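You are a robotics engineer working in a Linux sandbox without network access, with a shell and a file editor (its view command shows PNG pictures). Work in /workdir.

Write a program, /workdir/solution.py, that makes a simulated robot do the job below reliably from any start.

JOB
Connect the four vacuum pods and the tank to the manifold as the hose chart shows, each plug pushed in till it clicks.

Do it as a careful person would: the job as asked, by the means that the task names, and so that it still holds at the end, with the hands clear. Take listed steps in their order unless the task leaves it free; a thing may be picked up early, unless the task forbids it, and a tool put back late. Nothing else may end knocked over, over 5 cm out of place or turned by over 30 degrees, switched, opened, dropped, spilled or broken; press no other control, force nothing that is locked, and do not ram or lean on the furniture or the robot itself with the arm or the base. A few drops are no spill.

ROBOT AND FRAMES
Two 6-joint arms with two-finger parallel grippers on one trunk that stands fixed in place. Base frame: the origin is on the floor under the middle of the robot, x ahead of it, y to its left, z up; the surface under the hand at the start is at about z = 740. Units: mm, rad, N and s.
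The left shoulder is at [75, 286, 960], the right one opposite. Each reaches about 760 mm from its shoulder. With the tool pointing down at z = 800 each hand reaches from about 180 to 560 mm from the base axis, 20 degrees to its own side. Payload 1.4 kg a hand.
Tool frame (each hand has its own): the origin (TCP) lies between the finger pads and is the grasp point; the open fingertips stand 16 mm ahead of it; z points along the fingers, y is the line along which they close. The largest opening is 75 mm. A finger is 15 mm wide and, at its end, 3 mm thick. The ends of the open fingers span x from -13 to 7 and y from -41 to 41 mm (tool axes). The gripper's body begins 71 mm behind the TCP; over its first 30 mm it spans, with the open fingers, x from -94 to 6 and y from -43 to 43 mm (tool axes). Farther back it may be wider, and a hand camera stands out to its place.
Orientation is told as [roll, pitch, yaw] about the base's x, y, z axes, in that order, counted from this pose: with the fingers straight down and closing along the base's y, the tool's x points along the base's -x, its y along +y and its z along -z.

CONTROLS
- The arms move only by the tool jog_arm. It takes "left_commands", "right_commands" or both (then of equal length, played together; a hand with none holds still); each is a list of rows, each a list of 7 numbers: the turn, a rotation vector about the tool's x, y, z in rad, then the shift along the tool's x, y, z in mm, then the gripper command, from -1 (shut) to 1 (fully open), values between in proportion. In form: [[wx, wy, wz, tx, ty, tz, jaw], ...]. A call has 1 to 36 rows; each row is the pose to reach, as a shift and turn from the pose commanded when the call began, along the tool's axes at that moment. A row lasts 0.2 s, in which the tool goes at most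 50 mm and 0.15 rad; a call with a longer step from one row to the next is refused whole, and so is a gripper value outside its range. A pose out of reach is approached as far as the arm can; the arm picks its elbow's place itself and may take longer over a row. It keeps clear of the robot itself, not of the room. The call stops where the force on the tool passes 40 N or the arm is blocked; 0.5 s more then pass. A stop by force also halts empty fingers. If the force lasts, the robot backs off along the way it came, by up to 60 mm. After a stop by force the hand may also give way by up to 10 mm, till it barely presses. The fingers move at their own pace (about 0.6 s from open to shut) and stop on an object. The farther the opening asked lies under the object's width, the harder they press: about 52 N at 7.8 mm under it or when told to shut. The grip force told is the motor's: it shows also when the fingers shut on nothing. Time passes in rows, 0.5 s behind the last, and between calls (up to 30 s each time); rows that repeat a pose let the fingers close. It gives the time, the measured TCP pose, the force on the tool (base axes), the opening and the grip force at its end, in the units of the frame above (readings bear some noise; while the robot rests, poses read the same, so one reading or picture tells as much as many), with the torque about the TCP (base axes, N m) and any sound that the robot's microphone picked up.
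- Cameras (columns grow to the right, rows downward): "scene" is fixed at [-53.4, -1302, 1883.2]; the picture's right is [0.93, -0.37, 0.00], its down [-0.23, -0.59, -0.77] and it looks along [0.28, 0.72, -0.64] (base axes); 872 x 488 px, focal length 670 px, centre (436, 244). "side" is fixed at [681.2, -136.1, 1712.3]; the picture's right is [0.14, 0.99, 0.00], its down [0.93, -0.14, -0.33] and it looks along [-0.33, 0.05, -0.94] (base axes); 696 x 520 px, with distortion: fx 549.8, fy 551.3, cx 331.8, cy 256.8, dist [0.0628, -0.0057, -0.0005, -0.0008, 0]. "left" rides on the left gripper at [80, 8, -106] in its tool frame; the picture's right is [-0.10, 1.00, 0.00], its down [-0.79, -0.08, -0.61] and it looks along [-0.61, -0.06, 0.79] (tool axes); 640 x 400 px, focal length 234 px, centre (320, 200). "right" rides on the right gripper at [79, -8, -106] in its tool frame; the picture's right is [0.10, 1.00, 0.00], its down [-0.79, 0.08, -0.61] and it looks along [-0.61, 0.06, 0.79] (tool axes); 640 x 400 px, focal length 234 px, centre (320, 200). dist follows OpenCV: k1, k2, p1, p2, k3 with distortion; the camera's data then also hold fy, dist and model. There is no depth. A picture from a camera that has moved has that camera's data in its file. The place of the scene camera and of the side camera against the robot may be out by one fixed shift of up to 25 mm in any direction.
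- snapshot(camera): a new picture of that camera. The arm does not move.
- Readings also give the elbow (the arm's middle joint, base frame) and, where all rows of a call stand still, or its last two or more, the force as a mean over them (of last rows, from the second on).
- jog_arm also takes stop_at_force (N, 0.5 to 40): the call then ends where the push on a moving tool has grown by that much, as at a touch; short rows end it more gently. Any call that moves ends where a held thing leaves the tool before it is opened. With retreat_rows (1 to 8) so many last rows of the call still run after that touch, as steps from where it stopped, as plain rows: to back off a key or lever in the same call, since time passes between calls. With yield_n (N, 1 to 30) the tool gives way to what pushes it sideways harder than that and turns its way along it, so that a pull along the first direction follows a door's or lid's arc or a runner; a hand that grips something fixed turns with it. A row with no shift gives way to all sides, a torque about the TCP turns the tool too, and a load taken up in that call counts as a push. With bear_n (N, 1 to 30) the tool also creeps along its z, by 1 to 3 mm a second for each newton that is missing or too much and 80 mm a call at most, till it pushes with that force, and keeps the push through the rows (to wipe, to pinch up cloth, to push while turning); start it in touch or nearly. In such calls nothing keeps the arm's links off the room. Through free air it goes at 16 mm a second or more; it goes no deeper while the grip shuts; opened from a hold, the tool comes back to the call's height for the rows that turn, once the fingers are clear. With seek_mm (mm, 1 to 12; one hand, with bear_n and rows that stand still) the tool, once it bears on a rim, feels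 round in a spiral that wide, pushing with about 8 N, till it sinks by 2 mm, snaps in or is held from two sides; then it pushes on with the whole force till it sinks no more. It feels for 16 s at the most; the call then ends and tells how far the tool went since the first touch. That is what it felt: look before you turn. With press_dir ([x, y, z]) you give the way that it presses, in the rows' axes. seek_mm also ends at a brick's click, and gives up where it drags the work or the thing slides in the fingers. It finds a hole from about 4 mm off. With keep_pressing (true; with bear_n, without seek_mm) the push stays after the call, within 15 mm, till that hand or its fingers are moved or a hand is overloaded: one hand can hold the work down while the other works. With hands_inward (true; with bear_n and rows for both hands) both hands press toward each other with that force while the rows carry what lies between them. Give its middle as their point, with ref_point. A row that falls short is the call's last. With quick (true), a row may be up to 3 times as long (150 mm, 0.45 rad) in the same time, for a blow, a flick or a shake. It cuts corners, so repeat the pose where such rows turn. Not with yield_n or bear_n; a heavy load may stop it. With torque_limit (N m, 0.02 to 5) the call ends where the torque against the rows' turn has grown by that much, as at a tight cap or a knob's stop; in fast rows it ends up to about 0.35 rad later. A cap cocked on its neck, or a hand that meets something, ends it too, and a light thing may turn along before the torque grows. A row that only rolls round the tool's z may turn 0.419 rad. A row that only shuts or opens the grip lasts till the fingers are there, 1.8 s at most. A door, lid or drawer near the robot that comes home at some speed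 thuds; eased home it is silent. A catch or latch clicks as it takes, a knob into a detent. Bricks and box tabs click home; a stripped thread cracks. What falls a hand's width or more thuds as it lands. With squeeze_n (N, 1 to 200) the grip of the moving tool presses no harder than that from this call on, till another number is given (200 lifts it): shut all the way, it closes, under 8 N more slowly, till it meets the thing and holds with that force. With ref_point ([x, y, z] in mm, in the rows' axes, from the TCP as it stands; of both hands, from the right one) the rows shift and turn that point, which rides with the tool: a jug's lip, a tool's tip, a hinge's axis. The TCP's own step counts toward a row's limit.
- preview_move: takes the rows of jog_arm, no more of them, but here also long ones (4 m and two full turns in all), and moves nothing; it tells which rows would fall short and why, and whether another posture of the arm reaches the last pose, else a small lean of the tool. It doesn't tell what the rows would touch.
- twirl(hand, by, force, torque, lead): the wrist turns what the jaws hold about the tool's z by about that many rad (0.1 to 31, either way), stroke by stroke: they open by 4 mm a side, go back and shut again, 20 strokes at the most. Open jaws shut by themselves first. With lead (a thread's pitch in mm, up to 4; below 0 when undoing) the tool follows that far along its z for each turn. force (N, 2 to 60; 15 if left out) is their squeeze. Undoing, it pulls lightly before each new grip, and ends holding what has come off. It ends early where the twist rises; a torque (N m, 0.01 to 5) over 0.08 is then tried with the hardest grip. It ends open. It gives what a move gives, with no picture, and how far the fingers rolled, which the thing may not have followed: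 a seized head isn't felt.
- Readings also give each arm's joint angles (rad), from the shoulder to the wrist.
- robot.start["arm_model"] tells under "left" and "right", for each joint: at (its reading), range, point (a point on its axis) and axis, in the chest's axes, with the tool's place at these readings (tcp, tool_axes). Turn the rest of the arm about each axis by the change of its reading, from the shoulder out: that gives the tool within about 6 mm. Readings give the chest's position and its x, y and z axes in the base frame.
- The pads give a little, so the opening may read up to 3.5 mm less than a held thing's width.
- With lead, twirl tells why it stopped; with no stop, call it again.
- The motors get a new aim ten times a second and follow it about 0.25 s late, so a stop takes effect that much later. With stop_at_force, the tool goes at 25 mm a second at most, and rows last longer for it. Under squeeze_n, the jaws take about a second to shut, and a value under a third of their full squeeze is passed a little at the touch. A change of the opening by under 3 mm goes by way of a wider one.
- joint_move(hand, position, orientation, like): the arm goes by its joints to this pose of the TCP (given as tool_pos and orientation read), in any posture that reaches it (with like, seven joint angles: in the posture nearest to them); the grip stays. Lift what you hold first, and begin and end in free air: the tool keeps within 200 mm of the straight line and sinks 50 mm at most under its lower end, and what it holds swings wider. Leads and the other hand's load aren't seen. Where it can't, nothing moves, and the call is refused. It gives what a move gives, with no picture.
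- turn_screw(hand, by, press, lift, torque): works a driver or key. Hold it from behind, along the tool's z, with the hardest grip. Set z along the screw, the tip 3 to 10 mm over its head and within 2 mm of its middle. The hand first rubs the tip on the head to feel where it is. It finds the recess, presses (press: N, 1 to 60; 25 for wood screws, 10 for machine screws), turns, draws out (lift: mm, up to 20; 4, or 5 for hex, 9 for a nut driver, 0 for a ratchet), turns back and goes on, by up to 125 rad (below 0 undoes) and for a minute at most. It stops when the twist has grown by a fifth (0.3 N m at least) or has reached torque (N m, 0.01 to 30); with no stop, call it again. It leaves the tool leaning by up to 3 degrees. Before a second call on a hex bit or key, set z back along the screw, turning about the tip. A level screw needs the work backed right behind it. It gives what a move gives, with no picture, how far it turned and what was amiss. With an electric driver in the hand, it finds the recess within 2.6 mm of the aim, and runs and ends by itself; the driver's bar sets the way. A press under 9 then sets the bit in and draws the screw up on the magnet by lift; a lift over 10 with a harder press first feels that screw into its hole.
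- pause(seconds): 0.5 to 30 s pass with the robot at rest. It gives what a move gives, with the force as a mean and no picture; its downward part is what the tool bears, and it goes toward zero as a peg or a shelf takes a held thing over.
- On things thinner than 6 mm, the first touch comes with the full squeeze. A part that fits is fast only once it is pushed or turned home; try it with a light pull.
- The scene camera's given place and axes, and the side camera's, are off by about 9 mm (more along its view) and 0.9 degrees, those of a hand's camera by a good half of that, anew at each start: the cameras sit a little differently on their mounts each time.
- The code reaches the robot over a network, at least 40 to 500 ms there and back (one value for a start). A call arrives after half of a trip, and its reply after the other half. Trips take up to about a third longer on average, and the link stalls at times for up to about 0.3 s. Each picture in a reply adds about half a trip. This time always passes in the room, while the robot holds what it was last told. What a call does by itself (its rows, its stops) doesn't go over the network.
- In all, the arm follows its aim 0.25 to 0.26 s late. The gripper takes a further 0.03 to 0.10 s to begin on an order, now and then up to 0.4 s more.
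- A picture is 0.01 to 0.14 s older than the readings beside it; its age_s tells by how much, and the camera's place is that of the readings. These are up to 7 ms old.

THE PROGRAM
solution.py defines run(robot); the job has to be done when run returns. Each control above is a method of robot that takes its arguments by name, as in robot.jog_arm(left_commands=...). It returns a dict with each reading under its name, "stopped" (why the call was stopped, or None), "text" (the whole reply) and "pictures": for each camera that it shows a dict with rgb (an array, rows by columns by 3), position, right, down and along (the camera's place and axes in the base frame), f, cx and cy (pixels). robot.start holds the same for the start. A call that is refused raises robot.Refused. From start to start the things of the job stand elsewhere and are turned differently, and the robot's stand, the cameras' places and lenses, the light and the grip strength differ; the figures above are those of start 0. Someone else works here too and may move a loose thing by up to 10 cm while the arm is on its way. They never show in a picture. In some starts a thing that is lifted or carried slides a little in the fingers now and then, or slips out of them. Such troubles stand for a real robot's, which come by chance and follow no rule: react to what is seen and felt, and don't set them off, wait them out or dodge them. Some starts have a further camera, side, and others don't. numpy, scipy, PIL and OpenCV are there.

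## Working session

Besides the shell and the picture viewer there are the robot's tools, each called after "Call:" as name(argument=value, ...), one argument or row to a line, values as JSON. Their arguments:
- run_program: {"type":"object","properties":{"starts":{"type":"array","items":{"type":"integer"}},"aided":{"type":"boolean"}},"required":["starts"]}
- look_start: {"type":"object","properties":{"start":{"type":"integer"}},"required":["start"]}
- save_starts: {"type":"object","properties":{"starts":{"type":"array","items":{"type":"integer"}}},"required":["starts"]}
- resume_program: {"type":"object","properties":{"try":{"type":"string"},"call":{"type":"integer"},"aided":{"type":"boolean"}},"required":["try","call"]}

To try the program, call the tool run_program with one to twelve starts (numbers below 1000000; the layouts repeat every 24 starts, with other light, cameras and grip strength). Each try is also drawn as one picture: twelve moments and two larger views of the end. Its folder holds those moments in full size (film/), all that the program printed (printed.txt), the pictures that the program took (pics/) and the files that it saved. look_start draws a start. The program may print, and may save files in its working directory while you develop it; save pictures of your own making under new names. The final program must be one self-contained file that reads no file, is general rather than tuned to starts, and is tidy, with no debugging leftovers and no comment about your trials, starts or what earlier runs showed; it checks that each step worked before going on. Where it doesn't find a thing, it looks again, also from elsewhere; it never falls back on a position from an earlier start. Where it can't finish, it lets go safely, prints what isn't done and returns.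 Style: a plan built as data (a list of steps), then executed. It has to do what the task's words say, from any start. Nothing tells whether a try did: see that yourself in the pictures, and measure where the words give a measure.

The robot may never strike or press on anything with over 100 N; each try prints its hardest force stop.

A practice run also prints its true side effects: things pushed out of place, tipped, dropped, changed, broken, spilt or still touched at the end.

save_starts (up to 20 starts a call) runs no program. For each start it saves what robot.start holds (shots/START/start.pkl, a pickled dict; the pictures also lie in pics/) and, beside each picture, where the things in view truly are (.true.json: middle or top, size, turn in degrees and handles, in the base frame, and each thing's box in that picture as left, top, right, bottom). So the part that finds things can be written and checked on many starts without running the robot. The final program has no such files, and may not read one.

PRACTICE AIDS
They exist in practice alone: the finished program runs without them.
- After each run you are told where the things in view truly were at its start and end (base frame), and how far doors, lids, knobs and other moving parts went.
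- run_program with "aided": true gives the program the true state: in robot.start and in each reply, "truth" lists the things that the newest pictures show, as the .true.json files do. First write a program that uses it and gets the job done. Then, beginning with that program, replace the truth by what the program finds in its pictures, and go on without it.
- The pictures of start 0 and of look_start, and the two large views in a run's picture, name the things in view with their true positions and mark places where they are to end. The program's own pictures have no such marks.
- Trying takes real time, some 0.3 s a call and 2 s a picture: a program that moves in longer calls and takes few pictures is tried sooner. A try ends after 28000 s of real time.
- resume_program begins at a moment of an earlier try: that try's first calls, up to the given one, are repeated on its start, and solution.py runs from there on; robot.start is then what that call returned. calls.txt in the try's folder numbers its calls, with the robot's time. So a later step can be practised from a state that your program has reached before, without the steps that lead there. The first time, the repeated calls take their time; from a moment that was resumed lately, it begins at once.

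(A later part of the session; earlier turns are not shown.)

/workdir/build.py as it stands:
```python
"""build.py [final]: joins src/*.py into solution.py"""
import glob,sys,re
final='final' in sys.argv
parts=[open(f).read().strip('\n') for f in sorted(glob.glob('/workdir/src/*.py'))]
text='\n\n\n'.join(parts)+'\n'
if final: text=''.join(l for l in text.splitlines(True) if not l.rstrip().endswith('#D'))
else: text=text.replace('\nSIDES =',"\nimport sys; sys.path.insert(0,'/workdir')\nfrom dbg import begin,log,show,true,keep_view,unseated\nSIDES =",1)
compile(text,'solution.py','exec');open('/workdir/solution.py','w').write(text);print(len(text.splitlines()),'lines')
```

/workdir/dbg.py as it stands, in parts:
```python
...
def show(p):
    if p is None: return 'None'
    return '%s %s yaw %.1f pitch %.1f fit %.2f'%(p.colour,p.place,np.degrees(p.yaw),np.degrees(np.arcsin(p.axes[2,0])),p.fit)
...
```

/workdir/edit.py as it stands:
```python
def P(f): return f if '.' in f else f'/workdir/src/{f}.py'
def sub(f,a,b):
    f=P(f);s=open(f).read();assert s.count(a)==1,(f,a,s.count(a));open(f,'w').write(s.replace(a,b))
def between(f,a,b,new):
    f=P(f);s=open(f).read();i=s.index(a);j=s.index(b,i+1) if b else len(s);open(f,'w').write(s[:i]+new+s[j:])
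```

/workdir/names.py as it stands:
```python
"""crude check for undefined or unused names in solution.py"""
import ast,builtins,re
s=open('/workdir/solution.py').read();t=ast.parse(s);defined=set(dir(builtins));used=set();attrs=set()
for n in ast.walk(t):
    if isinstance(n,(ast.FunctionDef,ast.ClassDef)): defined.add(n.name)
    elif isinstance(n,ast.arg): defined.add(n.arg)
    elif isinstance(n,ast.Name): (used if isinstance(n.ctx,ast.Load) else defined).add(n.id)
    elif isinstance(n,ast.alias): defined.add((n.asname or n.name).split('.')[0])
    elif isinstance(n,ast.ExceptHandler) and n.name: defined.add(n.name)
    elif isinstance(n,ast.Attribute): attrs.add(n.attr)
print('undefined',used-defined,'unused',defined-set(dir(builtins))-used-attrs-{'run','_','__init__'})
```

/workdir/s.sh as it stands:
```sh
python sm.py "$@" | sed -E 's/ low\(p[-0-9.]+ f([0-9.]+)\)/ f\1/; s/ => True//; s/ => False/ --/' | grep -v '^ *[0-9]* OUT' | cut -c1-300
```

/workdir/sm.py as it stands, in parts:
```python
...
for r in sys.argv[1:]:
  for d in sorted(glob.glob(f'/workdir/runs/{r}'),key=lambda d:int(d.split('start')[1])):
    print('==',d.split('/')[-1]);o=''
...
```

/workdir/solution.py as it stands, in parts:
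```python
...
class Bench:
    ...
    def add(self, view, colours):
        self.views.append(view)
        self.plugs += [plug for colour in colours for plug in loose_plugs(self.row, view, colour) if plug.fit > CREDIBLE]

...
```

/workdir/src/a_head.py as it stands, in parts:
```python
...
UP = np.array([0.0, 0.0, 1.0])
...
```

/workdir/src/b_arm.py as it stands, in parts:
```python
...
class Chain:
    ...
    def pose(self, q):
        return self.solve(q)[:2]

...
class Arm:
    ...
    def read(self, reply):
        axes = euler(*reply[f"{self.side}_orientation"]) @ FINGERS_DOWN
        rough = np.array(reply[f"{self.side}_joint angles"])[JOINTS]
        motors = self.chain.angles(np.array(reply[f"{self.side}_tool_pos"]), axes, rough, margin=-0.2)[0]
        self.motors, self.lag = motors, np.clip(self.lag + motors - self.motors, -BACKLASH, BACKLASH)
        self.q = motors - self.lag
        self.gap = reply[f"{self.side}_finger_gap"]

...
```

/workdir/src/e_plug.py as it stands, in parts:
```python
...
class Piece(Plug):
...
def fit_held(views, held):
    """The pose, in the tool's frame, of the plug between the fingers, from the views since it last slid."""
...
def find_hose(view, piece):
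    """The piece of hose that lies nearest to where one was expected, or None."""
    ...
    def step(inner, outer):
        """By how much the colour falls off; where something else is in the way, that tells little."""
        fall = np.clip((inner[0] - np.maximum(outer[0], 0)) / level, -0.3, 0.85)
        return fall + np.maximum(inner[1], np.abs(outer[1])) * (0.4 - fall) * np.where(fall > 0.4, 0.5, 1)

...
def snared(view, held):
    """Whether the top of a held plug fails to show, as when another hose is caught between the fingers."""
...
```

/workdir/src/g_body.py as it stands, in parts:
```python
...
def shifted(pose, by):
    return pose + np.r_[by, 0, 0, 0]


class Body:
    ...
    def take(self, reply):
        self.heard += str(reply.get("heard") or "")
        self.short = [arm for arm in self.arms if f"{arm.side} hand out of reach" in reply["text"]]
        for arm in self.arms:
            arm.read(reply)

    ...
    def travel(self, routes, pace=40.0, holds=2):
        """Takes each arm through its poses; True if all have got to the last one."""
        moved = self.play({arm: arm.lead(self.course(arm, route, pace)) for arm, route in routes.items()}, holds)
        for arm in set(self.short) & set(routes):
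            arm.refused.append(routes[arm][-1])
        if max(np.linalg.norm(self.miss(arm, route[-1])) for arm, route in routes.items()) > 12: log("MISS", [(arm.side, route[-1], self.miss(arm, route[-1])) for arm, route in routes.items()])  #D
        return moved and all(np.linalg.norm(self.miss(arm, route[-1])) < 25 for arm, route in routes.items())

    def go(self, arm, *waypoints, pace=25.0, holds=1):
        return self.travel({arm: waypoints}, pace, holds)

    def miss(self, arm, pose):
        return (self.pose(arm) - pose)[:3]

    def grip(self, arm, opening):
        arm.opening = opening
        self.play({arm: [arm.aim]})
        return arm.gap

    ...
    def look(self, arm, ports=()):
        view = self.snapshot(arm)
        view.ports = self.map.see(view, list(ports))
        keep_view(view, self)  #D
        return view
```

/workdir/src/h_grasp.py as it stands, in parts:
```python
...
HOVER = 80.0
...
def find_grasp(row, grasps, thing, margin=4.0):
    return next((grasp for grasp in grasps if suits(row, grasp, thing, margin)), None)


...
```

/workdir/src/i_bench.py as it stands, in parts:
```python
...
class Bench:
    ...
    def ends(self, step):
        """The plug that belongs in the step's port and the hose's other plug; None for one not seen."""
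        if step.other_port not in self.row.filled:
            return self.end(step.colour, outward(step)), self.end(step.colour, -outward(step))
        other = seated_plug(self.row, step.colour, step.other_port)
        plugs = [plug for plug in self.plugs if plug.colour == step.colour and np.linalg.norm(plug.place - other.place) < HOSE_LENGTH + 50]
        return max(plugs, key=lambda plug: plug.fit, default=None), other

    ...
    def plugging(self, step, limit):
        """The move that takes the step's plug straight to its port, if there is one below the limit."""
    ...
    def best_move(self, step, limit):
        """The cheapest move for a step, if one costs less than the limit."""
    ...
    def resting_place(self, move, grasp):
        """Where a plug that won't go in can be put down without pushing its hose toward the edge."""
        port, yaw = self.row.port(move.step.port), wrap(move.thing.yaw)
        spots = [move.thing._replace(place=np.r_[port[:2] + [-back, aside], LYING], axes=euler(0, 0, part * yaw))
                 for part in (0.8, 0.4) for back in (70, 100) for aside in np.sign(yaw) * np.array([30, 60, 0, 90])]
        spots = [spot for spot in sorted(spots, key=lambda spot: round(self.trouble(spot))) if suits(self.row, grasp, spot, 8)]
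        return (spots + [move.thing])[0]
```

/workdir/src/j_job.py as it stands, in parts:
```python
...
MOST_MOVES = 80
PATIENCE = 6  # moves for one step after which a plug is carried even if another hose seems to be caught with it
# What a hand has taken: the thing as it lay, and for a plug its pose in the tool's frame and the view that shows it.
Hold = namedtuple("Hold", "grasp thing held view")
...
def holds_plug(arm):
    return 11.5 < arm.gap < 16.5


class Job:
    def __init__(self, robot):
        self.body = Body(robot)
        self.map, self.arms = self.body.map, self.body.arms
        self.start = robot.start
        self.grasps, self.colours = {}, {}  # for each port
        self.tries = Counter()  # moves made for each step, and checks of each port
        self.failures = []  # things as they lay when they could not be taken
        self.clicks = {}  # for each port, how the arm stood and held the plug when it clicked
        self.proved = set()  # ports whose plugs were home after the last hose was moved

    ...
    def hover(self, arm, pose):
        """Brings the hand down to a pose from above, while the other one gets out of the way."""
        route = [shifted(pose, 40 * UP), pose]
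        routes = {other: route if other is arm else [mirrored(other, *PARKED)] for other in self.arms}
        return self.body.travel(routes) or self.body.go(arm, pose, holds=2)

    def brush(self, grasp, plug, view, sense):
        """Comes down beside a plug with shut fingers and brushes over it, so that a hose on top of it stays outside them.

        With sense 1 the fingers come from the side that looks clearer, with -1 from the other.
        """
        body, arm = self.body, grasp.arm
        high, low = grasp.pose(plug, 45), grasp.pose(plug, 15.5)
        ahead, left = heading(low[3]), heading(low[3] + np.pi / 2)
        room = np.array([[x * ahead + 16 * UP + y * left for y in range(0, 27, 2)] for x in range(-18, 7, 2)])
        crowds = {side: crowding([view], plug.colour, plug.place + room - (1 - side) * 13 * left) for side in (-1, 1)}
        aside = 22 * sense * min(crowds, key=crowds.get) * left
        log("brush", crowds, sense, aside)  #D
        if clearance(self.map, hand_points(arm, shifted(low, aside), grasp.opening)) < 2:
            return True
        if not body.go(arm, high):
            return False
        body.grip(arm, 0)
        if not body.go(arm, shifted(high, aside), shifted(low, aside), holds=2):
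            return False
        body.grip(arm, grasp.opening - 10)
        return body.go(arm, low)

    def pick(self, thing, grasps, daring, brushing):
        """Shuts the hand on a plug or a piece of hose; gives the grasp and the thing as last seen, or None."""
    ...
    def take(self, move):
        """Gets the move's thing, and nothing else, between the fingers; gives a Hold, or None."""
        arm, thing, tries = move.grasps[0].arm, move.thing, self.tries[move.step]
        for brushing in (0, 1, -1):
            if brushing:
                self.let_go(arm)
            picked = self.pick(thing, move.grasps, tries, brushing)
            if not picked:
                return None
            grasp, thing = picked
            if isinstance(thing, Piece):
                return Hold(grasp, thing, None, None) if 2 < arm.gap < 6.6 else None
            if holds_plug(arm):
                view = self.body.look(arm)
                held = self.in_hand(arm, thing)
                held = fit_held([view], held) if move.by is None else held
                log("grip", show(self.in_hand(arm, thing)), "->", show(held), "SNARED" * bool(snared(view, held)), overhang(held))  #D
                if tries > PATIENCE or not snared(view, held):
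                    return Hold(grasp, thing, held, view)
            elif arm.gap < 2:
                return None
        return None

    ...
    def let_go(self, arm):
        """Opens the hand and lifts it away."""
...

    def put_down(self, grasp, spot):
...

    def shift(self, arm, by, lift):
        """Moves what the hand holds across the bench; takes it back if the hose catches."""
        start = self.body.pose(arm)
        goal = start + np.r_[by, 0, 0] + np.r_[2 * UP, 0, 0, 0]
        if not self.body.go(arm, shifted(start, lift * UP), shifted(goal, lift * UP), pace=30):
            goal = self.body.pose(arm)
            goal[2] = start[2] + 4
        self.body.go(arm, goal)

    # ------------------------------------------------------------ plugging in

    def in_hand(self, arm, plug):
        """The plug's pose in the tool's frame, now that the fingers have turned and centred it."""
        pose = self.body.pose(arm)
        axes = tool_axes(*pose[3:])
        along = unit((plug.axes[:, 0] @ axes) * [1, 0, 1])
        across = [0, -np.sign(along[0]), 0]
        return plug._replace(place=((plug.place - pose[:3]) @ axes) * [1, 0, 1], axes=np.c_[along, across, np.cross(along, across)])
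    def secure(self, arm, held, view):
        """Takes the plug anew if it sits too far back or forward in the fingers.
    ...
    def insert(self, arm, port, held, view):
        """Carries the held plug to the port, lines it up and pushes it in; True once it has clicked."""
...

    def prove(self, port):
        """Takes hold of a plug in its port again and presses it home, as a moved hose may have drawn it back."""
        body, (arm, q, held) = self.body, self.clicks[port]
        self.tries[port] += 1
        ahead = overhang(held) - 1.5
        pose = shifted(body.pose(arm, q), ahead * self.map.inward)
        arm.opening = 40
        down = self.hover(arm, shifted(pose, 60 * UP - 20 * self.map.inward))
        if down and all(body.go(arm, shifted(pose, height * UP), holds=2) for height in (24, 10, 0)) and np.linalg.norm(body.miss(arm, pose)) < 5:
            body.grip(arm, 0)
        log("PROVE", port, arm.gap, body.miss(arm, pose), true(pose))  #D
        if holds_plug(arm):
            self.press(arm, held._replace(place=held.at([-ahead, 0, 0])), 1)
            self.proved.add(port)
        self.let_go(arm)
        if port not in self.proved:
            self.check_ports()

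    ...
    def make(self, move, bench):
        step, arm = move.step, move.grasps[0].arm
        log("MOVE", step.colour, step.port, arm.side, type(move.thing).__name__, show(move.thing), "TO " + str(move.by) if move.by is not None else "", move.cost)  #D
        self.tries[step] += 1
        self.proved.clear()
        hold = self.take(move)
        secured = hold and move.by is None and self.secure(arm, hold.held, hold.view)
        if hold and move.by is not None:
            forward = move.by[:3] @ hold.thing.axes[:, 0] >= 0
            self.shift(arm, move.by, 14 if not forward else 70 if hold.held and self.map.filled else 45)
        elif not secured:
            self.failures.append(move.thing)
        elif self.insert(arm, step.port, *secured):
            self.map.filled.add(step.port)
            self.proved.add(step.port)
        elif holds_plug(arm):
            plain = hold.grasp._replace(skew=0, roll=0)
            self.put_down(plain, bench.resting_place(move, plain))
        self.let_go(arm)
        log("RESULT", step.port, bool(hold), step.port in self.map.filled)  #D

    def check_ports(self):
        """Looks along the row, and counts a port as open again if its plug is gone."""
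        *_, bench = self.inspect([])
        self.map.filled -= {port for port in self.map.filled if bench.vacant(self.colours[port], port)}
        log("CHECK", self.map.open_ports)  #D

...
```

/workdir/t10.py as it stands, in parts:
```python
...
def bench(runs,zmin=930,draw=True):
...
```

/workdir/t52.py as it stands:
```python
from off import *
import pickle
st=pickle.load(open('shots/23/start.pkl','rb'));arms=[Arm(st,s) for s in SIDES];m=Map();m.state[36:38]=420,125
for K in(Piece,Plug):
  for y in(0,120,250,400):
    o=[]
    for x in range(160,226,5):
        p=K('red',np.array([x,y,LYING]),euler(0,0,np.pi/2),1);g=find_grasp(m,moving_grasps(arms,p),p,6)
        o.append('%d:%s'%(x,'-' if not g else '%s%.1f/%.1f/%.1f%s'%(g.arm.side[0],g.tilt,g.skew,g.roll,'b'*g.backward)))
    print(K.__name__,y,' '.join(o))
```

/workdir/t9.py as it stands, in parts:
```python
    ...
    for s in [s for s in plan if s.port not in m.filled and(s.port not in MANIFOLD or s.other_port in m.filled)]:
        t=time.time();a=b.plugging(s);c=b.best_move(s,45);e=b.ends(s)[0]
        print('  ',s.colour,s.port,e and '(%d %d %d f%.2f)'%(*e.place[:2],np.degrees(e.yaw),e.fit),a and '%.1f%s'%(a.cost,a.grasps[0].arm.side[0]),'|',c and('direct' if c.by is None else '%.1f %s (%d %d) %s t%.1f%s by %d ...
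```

```bash
cd /workdir && cat > /tmp/e2.py <<'EOF'
import sys; sys.path.insert(0,'/workdir')
from edit import *
sub('g_body','''        for arm in set(self.short) & set(routes):
            arm.refused.append(routes[arm][-1])
''','')
sub('g_body','''        return self.travel({arm: waypoints}, pace, holds)
''','''        there = self.travel({arm: waypoints}, pace, holds)
        if arm in self.short:
            arm.refused.append(waypoints[-1])
        return there
''')
sub('j_job','''PATIENCE = 6  # moves for one step after which a plug is carried even if another hose seems to be caught with it''',
'''PATIENCE = 8  # grips of one plug after which it is carried even if another hose seems to be caught with it''')
sub('j_job','''        self.failures = []''','''        self.snags = Counter()  # for each step, the grips that caught another hose
        self.failures = []''')
sub('j_job','''        body.grip(arm, 0)
        log("gap", arm.gap)  #D''','''        if body.miss(arm, grasp.pose(thing))[2] < 6:  # else the fingertips stand on something
            body.grip(arm, 0)
        log("gap", arm.gap)  #D''')
sub('j_job','''held = fit_held([view], held) if move.by is None else held''','''held = fit_held([view], held) if move.action == "connect" else held''')
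sub('j_job','''                if tries > PATIENCE or not snared(view, held):
                    return Hold(grasp, thing, held, view)
''','''                if self.snags[move.step] > PATIENCE or not snared(view, held):
                    return Hold(grasp, thing, held, view)
                self.snags[move.step] += 1
''')
sub('j_job','''        arm, thing, tries = move.grasps[0].arm, move.thing, self.tries[move.step]''','''        arm, thing = move.grasps[0].arm, move.thing''')
sub('j_job','self.pick(thing, move.grasps, tries, brushing)','self.pick(thing, move.grasps, self.tries[move.step], brushing)')
between('j_job','''    def shift(self, arm, by, lift):''','''    # ------------------------------------------------------------ plugging in''','''    def shift(self, move, bench):
        """Takes a plug or a piece of hose across the bench, or as far as the hose lets it."""
        body, arm, hold = self.body, move.grasps[0].arm, self.take(move)
        if not hold:
            return False
        pushing = move.by[:3] @ hold.thing.axes[:, 0] < 0
        lift = 14 if pushing else 70 if hold.held and self.map.filled else 45
        start = body.pose(arm)
        goal = shifted(start + np.r_[move.by, 0, 0], 2 * UP)
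        if not body.go(arm, shifted(start, lift * UP), shifted(goal, lift * UP), pace=30):
            goal = body.pose(arm)
            goal[2] = start[2] + 4
        return body.go(arm, goal)

    def rake(self, move, bench):
        """Sets the open fingers down between the robot and a hose, and draws the hose away."""
        body, arm = self.body, move.grasps[0].arm
        self.failures.append(move.thing)
        arm.opening = 50
        piece = self.hover(arm, move.grasps[0].pose(move.thing, HOVER + 30)) and find_hose(body.look(arm), move.thing)
        rake = piece and find_grasp(self.map, move.grasps, piece, margin=0)
        log("high", show(piece or None), rake and rake[1:])  #D
        if rake:
            arm.opening = rake.opening
            if body.go(arm, rake.pose(piece, 60), rake.pose(piece, 28), holds=2):
                body.look(arm)  #D
                body.go(arm, rake.pose(piece))
            log("down", body.miss(arm, rake.pose(piece)), rake.pose(piece))  #D
            body.go(arm, shifted(body.pose(arm), move.by[:3]))
            body.look(arm)  #D
        return True

''')
between('j_job','''    def prove(self, port):''','''        """Takes hold''','''    def connect(self, move, bench):
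        """Takes a plug and puts it into its port; one that won't go in is laid down again."""
        arm, port, hold = move.grasps[0].arm, move.step.port, self.take(move)
        secured = hold and self.secure(arm, hold.held, hold.view)
        if not secured:
            return False
        if self.insert(arm, port, *secured):
            self.map.filled.add(port)
            self.proved.add(port)
        elif holds_plug(arm):
            plain = hold.grasp._replace(skew=0, roll=0)
            self.put_down(plain, bench.resting_place(move, plain))
        return True

    def prove(self, port):
''')
between('j_job','''        hold = self.take(move)
        secured = hold and move.by''','''    def check_ports''','''        action = {"connect": self.connect, "shift": self.shift, "rake": self.rake}[move.action]
        taken = action(move, bench)
        if not taken:
            self.failures.append(move.thing)
        self.let_go(arm)
        log("RESULT", step.port, taken, step.port in self.map.filled)  #D

''')
sub('j_job','''type(move.thing).__name__, show(move.thing), "TO "''','''"Rake" if move.action == "rake" else type(move.thing).__name__, show(move.thing), "TO "''')
EOF
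python /tmp/e2.py && python build.py && python names.py; cat sm.py
```

```text
1733 lines
undefined set() unused set()
"""sm.py run... : one line per move"""
import sys,re,glob
for r in sys.argv[1:]:
  for d in sorted(glob.glob(f'/workdir/runs/{r}'),key=lambda d:int(d.split('start')[1])):
    print('==',d.split('/')[-1]);o=''
    for l in open(d+'/log.txt'):
        w=l.split()
        if len(w)<3: print(l.strip());continue
        k=w[2]
        if k=='MOVE': o=f"{w[0]}@{w[1]} "+l.split('MOVE ')[1].split('[')[0].replace('right','R').replace('left','L').replace('Plug ','').rsplit(' ',2)[0]+(' LAY' if ' TO ' in l else '')
        elif k=='high' and 'None' in l: o+=' high:None'
        elif k=='low':
            m=re.search(r'pitch (\S+) fit (\S+)',l);o+=' low(p%s f%s)'%(m[1],m[2]) if m else ' low:None'
        elif k=='grip': o+=' off'+w[-1][:4]+' SNARED'*('SNARED' in l)
        elif k=='brush': o+=' BRUSH'
        elif k=='regrip': o+=' RE'+w[-1][:4]
        elif k=='seen' and 'OUT' in l: print('   ',w[0],l[l.index('OUT'):].strip())
        elif k=='gap': o+=' g'+w[3][:4]
        elif k=='slit': o+=' |%s%s'%(w[0],'' if w[3]=='True' else '!')
        elif k=='near' and w[3] in('-3','-4'): o+=' '+(l.split('REL ')[1].strip() if 'REL' in l else '')
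        elif k=='push': o+=' SNAP' if 'snap' in l else ' x'+(l.split('REL ')[1].strip().replace(' ',',') if 'REL' in l else '')
        elif k=='STOPPED': o+=' STOP'+('u' if 'unrooted' in l else 'b' if 'blocked' in l else 'F' if 'force' in l else 'r')
        elif k=='MISS': o+=' MISS'
        elif k=='HEARD' and w[3]!='snap': o+=' '+w[3].upper()
        elif k=='PROVE': o+=' ['+l.split('PROVE ')[1].split('.')[0].replace('POD ','P')+' '+(l.split('REL ')[1].split()[0] if 'REL' in l else '')+']'
        elif k=='RESULT': print(o,'=>',w[-1]);o=''
        elif k in('END','done:'): print(o,l.strip())
```

```bash
cd /workdir && export OMP_NUM_THREADS=1 && python - <<'EOF'
s=open('t9.py').read()
s=s.replace("a=b.plugging(s);c=b.best_move(s,45);e=b.ends(s)[0]","e=b.ends(s)[0];a=e and b.plugging(s,99);c=b.best_move(s,45)")
s=s.replace("type(c.thing).__name__,","c.action+type(c.thing).__name__,").replace("'b'*c.grasps[0].backward","'b'*getattr(c.grasps[0],'backward',0)+' '+str(c.grasps[0][2:])")
open('t9.py','w').write(s)
EOF
python t52.py; sh s.sh '030_start47' | sed -E 's/ x[89],[-0-9]+,[-0-9]+,t[0-9]+//g' | cut -c1-170; sh s.sh '030_start3' | sed -E 's/ x[89],[-0-9]+,[-0-9]+,t[0-9]+//g' | cut -c1-170
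```

```text
Piece 0 160:- 165:- 170:- 175:- 180:- 185:- 190:- 195:- 200:- 205:- 210:r0.1/0.0/0.3 215:r0.1/0.0/0.3 220:r0.1/0.0/0.3 225:r0.1/0.0/0.3
Piece 120 160:- 165:- 170:- 175:- 180:- 185:- 190:- 195:- 200:- 205:- 210:r0.1/0.0/0.3 215:r0.1/0.0/0.3 220:r0.1/0.0/0.3 225:r0.1/0.0/0.3
Piece 250 160:- 165:- 170:- 175:- 180:- 185:- 190:- 195:- 200:- 205:- 210:l0.1/0.0/0.3 215:l0.1/0.0/0.3 220:l0.1/0.0/0.3 225:l0.1/0.0/0.3
Piece 400 160:- 165:- 170:- 175:- 180:- 185:- 190:- 195:- 200:- 205:- 210:l0.1/0.0/0.3 215:l0.1/0.0/0.3 220:l0.1/0.0/0.3 225:l0.1/0.0/0.3
Plug 0 160:- 165:- 170:- 175:- 180:- 185:- 190:- 195:- 200:- 205:- 210:r0.1/0.0/0.3 215:r0.1/0.0/0.3 220:r0.1/0.0/0.3 225:r0.1/0.0/0.3
Plug 120 160:- 165:- 170:- 175:- 180:- 185:- 190:- 195:- 200:- 205:- 210:r0.1/0.0/0.3 215:r0.1/0.0/0.3 220:r0.1/0.0/0.3 225:r0.1/0.0/0.3
Plug 250 160:- 165:- 170:- 175:- 180:- 185:- 190:- 195:- 200:- 205:- 210:l0.1/0.0/0.3 215:l0.1/0.0/0.3 220:l0.1/0.0/0.3 225:l0.1/0.0/0.3
Plug 400 160:- 165:- 170:- 175:- 180:- 185:- 190:- 195:- 200:- 205:- 210:l0.1/0.0/0.3 215:l0.1/0.0/0.3 220:l0.1/0.0/0.3 225:l0.1/0.0/0.3
== 030_start47
27@36 green POD 4 R f0.88 g14.2 off-0.9 |41 2 1 -1 t93 SNAP
51@68 green C L f0.90 g14.2 off-2.4 |65 1 0 0 t90 SNAP
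75@99 blue D L f0.84 g14.2 off-0.6 |89 0 0 0 t89 SNAP
102@136 blue POD 2 L f0.91 g13.9 off0.45 |116 0 0 -1 t91 SNAP
126@167 red POD 3 R f0.87 g14.1 off-2.4 |140 1 0 -1 t91 SNAP
156@205 red A L f0.78 g14.4 off1.78 |170 -1 2 0 t90 SNAP
180@237 black TANK L LAY f0.66 g14.0 off-10. --
202@265 black TANK R f0.82 g14.1 off0.44 |216! -1 0 -2 t85 x-1,0,-4,t84 x0,-1,-7,t84 |228 -1 0 -3 t85 x0,0,-5,t84 x0,0,-9,t83 |240 1 0 2 t85 SNAP
256@338 black IN R STOPr MISS --
270@356 black IN R STOPr MISS --
284@375 black IN R Piece LAY STOPr MISS low:None --
299@392 black IN R Piece LAY STOPr MISS STOPr --
310@408 black IN R Piece LAY STOPr MISS --
323@424 black IN R STOPr --
333@442 black IN R Piece LAY f0.83 g4.60 --
351@466 black IN R STOPr MISS --
364@483 yellow POD 1 L Piece LAY STOPr MISS STOPr MISS --
376@500 yellow POD 1 L Piece LAY STOPr MISS STOPr MISS --
388@516 black IN R STOPr --
401@536 yellow POD 1 L Piece LAY STOPr MISS STOPr MISS --
413@553 yellow POD 1 L Piece LAY STOPr MISS STOPr MISS --
425@570 black IN R f0.71 g13.9 off0.90 |439! 2 0 -1 t92 SNAP
455@612 yellow POD 1 L Piece LAY STOPr MISS STOPr MISS --
467@627 yellow POD 1 L Piece LAY STOPr MISS STOPr MISS --
479@642 yellow POD 1 L Piece LAY STOPr MISS STOPr MISS --
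491@657 yellow POD 1 L Piece LAY STOPr MISS STOPr MISS --
503@672 yellow POD 1 L Piece LAY STOPr MISS STOPr MISS --
515@687 yellow POD 1 L Piece LAY STOPr MISS STOPr MISS --
527@701 yellow POD 1 L Piece LAY STOPr MISS STOPr MISS --
539@716 yellow POD 1 L Piece LAY STOPr MISS STOPr MISS --
551@730 yellow POD 1 L Piece LAY STOPr MISS STOPr MISS --
563@746 yellow POD 1 L Piece LAY STOPr MISS STOPr MISS --
575@760 yellow POD 1 L Piece LAY STOPr MISS STOPr MISS --
587@775 yellow POD 1 L Piece LAY STOPr MISS STOPr MISS --
599@789 yellow POD 1 L Piece LAY STOPr MISS STOPr MISS --
611@802 yellow POD 1 L Piece LAY STOPr MISS STOPr MISS --
623@817 yellow POD 1 L Piece LAY STOPr MISS STOPr MISS --
635@831 yellow POD 1 L Piece LAY STOPr MISS STOPr MISS --
647@846 yellow POD 1 L Piece LAY STOPr MISS STOPr MISS --
659@859 yellow POD 1 L Piece LAY STOPr MISS STOPr MISS --
671@872 yellow POD 1 L Piece LAY STOPr MISS STOPr MISS --
683@886 yellow POD 1 L Piece LAY STOPr MISS STOPr MISS --
695@900 yellow POD 1 L Piece LAY STOPr MISS STOPr MISS --
707@913 yellow POD 1 L Piece LAY STOPr MISS STOPr MISS --
719@927 yellow POD 1 L Piece LAY STOPr MISS STOPr MISS --
731@941 yellow POD 1 L Piece LAY STOPr MISS STOPr MISS --
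 749 966 END ['POD 1', 'B'] 46
== 030_start3
27@45 green POD 4 R f0.83 g14.0 off0.11 |41 -1 0 0 t91 SNAP
54@93 green C L f0.76 g13.7 off-1.4 |68 0 0 -1 t92 SNAP
78@135 blue D L f0.57 g14.1 off-1.6 |92! -1 0 1 t88 SNAP
102@176 blue POD 2 L f0.83 g14.2 off-0.9 |116 2 0 -1 t91 SNAP
126@216 black TANK R LAY f0.55 g13.8 off-15. --
142@248 black TANK R f0.87 g14.3 off-0.5 |156! 0 0 0 t91 SNAP
166@291 black IN R f0.62 g13.6 off-3.4 |180! 2 0 0 t91 SNAP MISS
190@331 red A R f0.55 g14.3 off-3.5 |204 -1 0 0 t90 SNAP
217@377 red POD 3 R f0.82 g13.9 off-0.7 |231 3 0 0 t91 SNAP MISS
247@426 yellow POD 1 R LAY f0.87 g14.1 off-4.5 --
263@454 yellow POD 1 L f0.93 g14.0 off1.31 |277 0 0 2 t88 x6,0,2,t85 SNAP
288@498 yellow B L STOPr --
296@514 yellow B L STOPr --
304@530 yellow B L Piece LAY f0.85 g4.30 --
319@556 yellow B R Piece LAY STOPr STOPr MISS --
328@574 yellow B L Piece LAY STOPr MISS --
336@591 yellow B L STOPr MISS STOPr MISS --
345@609 yellow B L Piece LAY STOPr STOPr MISS --
354@627 yellow B L STOPr STOPr MISS --
363@646 yellow B L Piece LAY STOPr STOPr MISS --
372@664 yellow B L Piece LAY STOPr STOPr MISS --
381@682 yellow B L Piece LAY STOPr MISS --
389@697 yellow B R Piece LAY STOPr STOPr MISS --
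398@714 yellow B L STOPr MISS STOPr MISS --
406@732 yellow B L Piece LAY STOPr MISS --
414@749 yellow B L Piece LAY STOPr STOPr MISS --
423@767 yellow B L STOPr MISS --
431@784 yellow B R Piece LAY STOPr STOPr MISS --
440@800 yellow B L Piece LAY STOPr STOPr MISS --
449@818 yellow B L Piece LAY STOPr STOPr MISS --
458@835 yellow B L STOPr STOPr MISS --
466@852 yellow B R Piece LAY STOPr MISS --
474@868 yellow B L Piece LAY STOPr MISS --
482@884 yellow B L Piece LAY STOPr MISS --
490@900 yellow B L Piece LAY STOPr STOPr MISS --
499@917 yellow B L STOPr MISS STOPr MISS --
507@934 yellow B L Piece LAY STOPr STOPr MISS --
516@951 yellow B L Piece LAY STOPr MISS STOPr MISS --
525@968 yellow B R Piece LAY STOPr MISS STOPr MISS --
534@984 yellow B L Piece LAY STOPr STOPr MISS --
543@1002 yellow B L STOPr MISS STOPr MISS --
552@1019 yellow B L Piece LAY STOPr MISS --
560@1035 yellow B L Piece LAY f0.86 g4.90 --
581@1067 yellow B L Piece LAY STOPr MISS STOPr MISS --
593@1083 yellow B L Piece LAY f0.86 g4.20 --
 608 1108 END ['B'] 45 OUT yellow z583
```

```bash
cd /workdir && export OMP_NUM_THREADS=1 && python t9.py 030/47:256,351,364,455,731 030/3:247,288,319,498 030/27:290 ; python tv.py 030/47:256,455 
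```

```text
030/47 256 6 views 2.4s
   black IN (188 136 90 f0.71) None | 11.3 rakePiece (187 -3) r t-0.3 (13,) by 72 0 0 0.9s
   yellow POD 1 (168 318 90 f0.77) None | 8.7 rakePiece (175 210) l t-0.3 (13,) by 92 0 0 1.1s
030/47 351 4 views 1.5s
   black IN (183 55 89 f0.63) None | 7.1 rakePiece (183 10) l t-0.3 (13,) by 77 0 0 0.3s
   yellow POD 1 None None | None 0.0s
030/47 364 6 views 2.5s
   black IN (182 50 84 f0.64) None | 13.4 rakePiece (177 5) l t-0.3 (13,) by 78 0 0 0.7s
   yellow POD 1 (168 319 95 f0.77) None | 8.7 rakePiece (175 211) l t-0.3 (13,) by 92 0 0 1.2s
030/47 455 6 views 0.9s
   yellow POD 1 (169 317 95 f0.81) None | 8.7 rakePiece (173 208) l t-0.3 (13,) by 91 0 0 1.3s
030/47 731 6 views 1.1s
   yellow POD 1 (169 319 86 f0.76) None | 9.1 rakePiece (173 195) l t-0.3 (13,) by 91 0 0 1.3s
030/3 247 6 views 1.4s
   yellow POD 1 (184 111 93 f0.69) None | 7.1 rakePiece (185 66) l t-0.3 (13,) by 76 0 0 0.7s
030/3 288 2 views 0.9s
   yellow B (191 -65 -89 f0.81) None | 7.1 rakePiece (190 -20) r t-0.3 (13,) by 69 0 0 0.6s
030/3 319 2 views 0.8s
   yellow B (210 -52 -95 f0.82) 3.4l | direct 0.3s
030/3 498 2 views 0.7s
   yellow B (209 -53 -95 f0.83) 3.4l | direct 0.3s
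030/27 290 2 views 1.8s
   red POD 3 (339 -448 -73 f0.77) 20.0r | direct 0.2s
   black IN (285 88 89 f0.76) 0.0r | direct 0.0s
   yellow POD 1 (181 115 95 f0.78) None | 7.1 rakePiece (183 70) l t-0.3 (13,) by 79 0 0 0.4s
```

View /workdir/v/a.png

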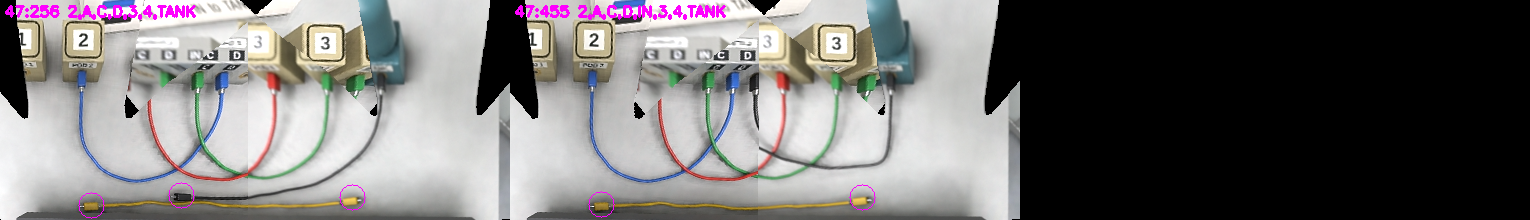

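```bash
cd /workdir && cp -r src old/src_032 && python build.py
```

```text
1733 lines
```

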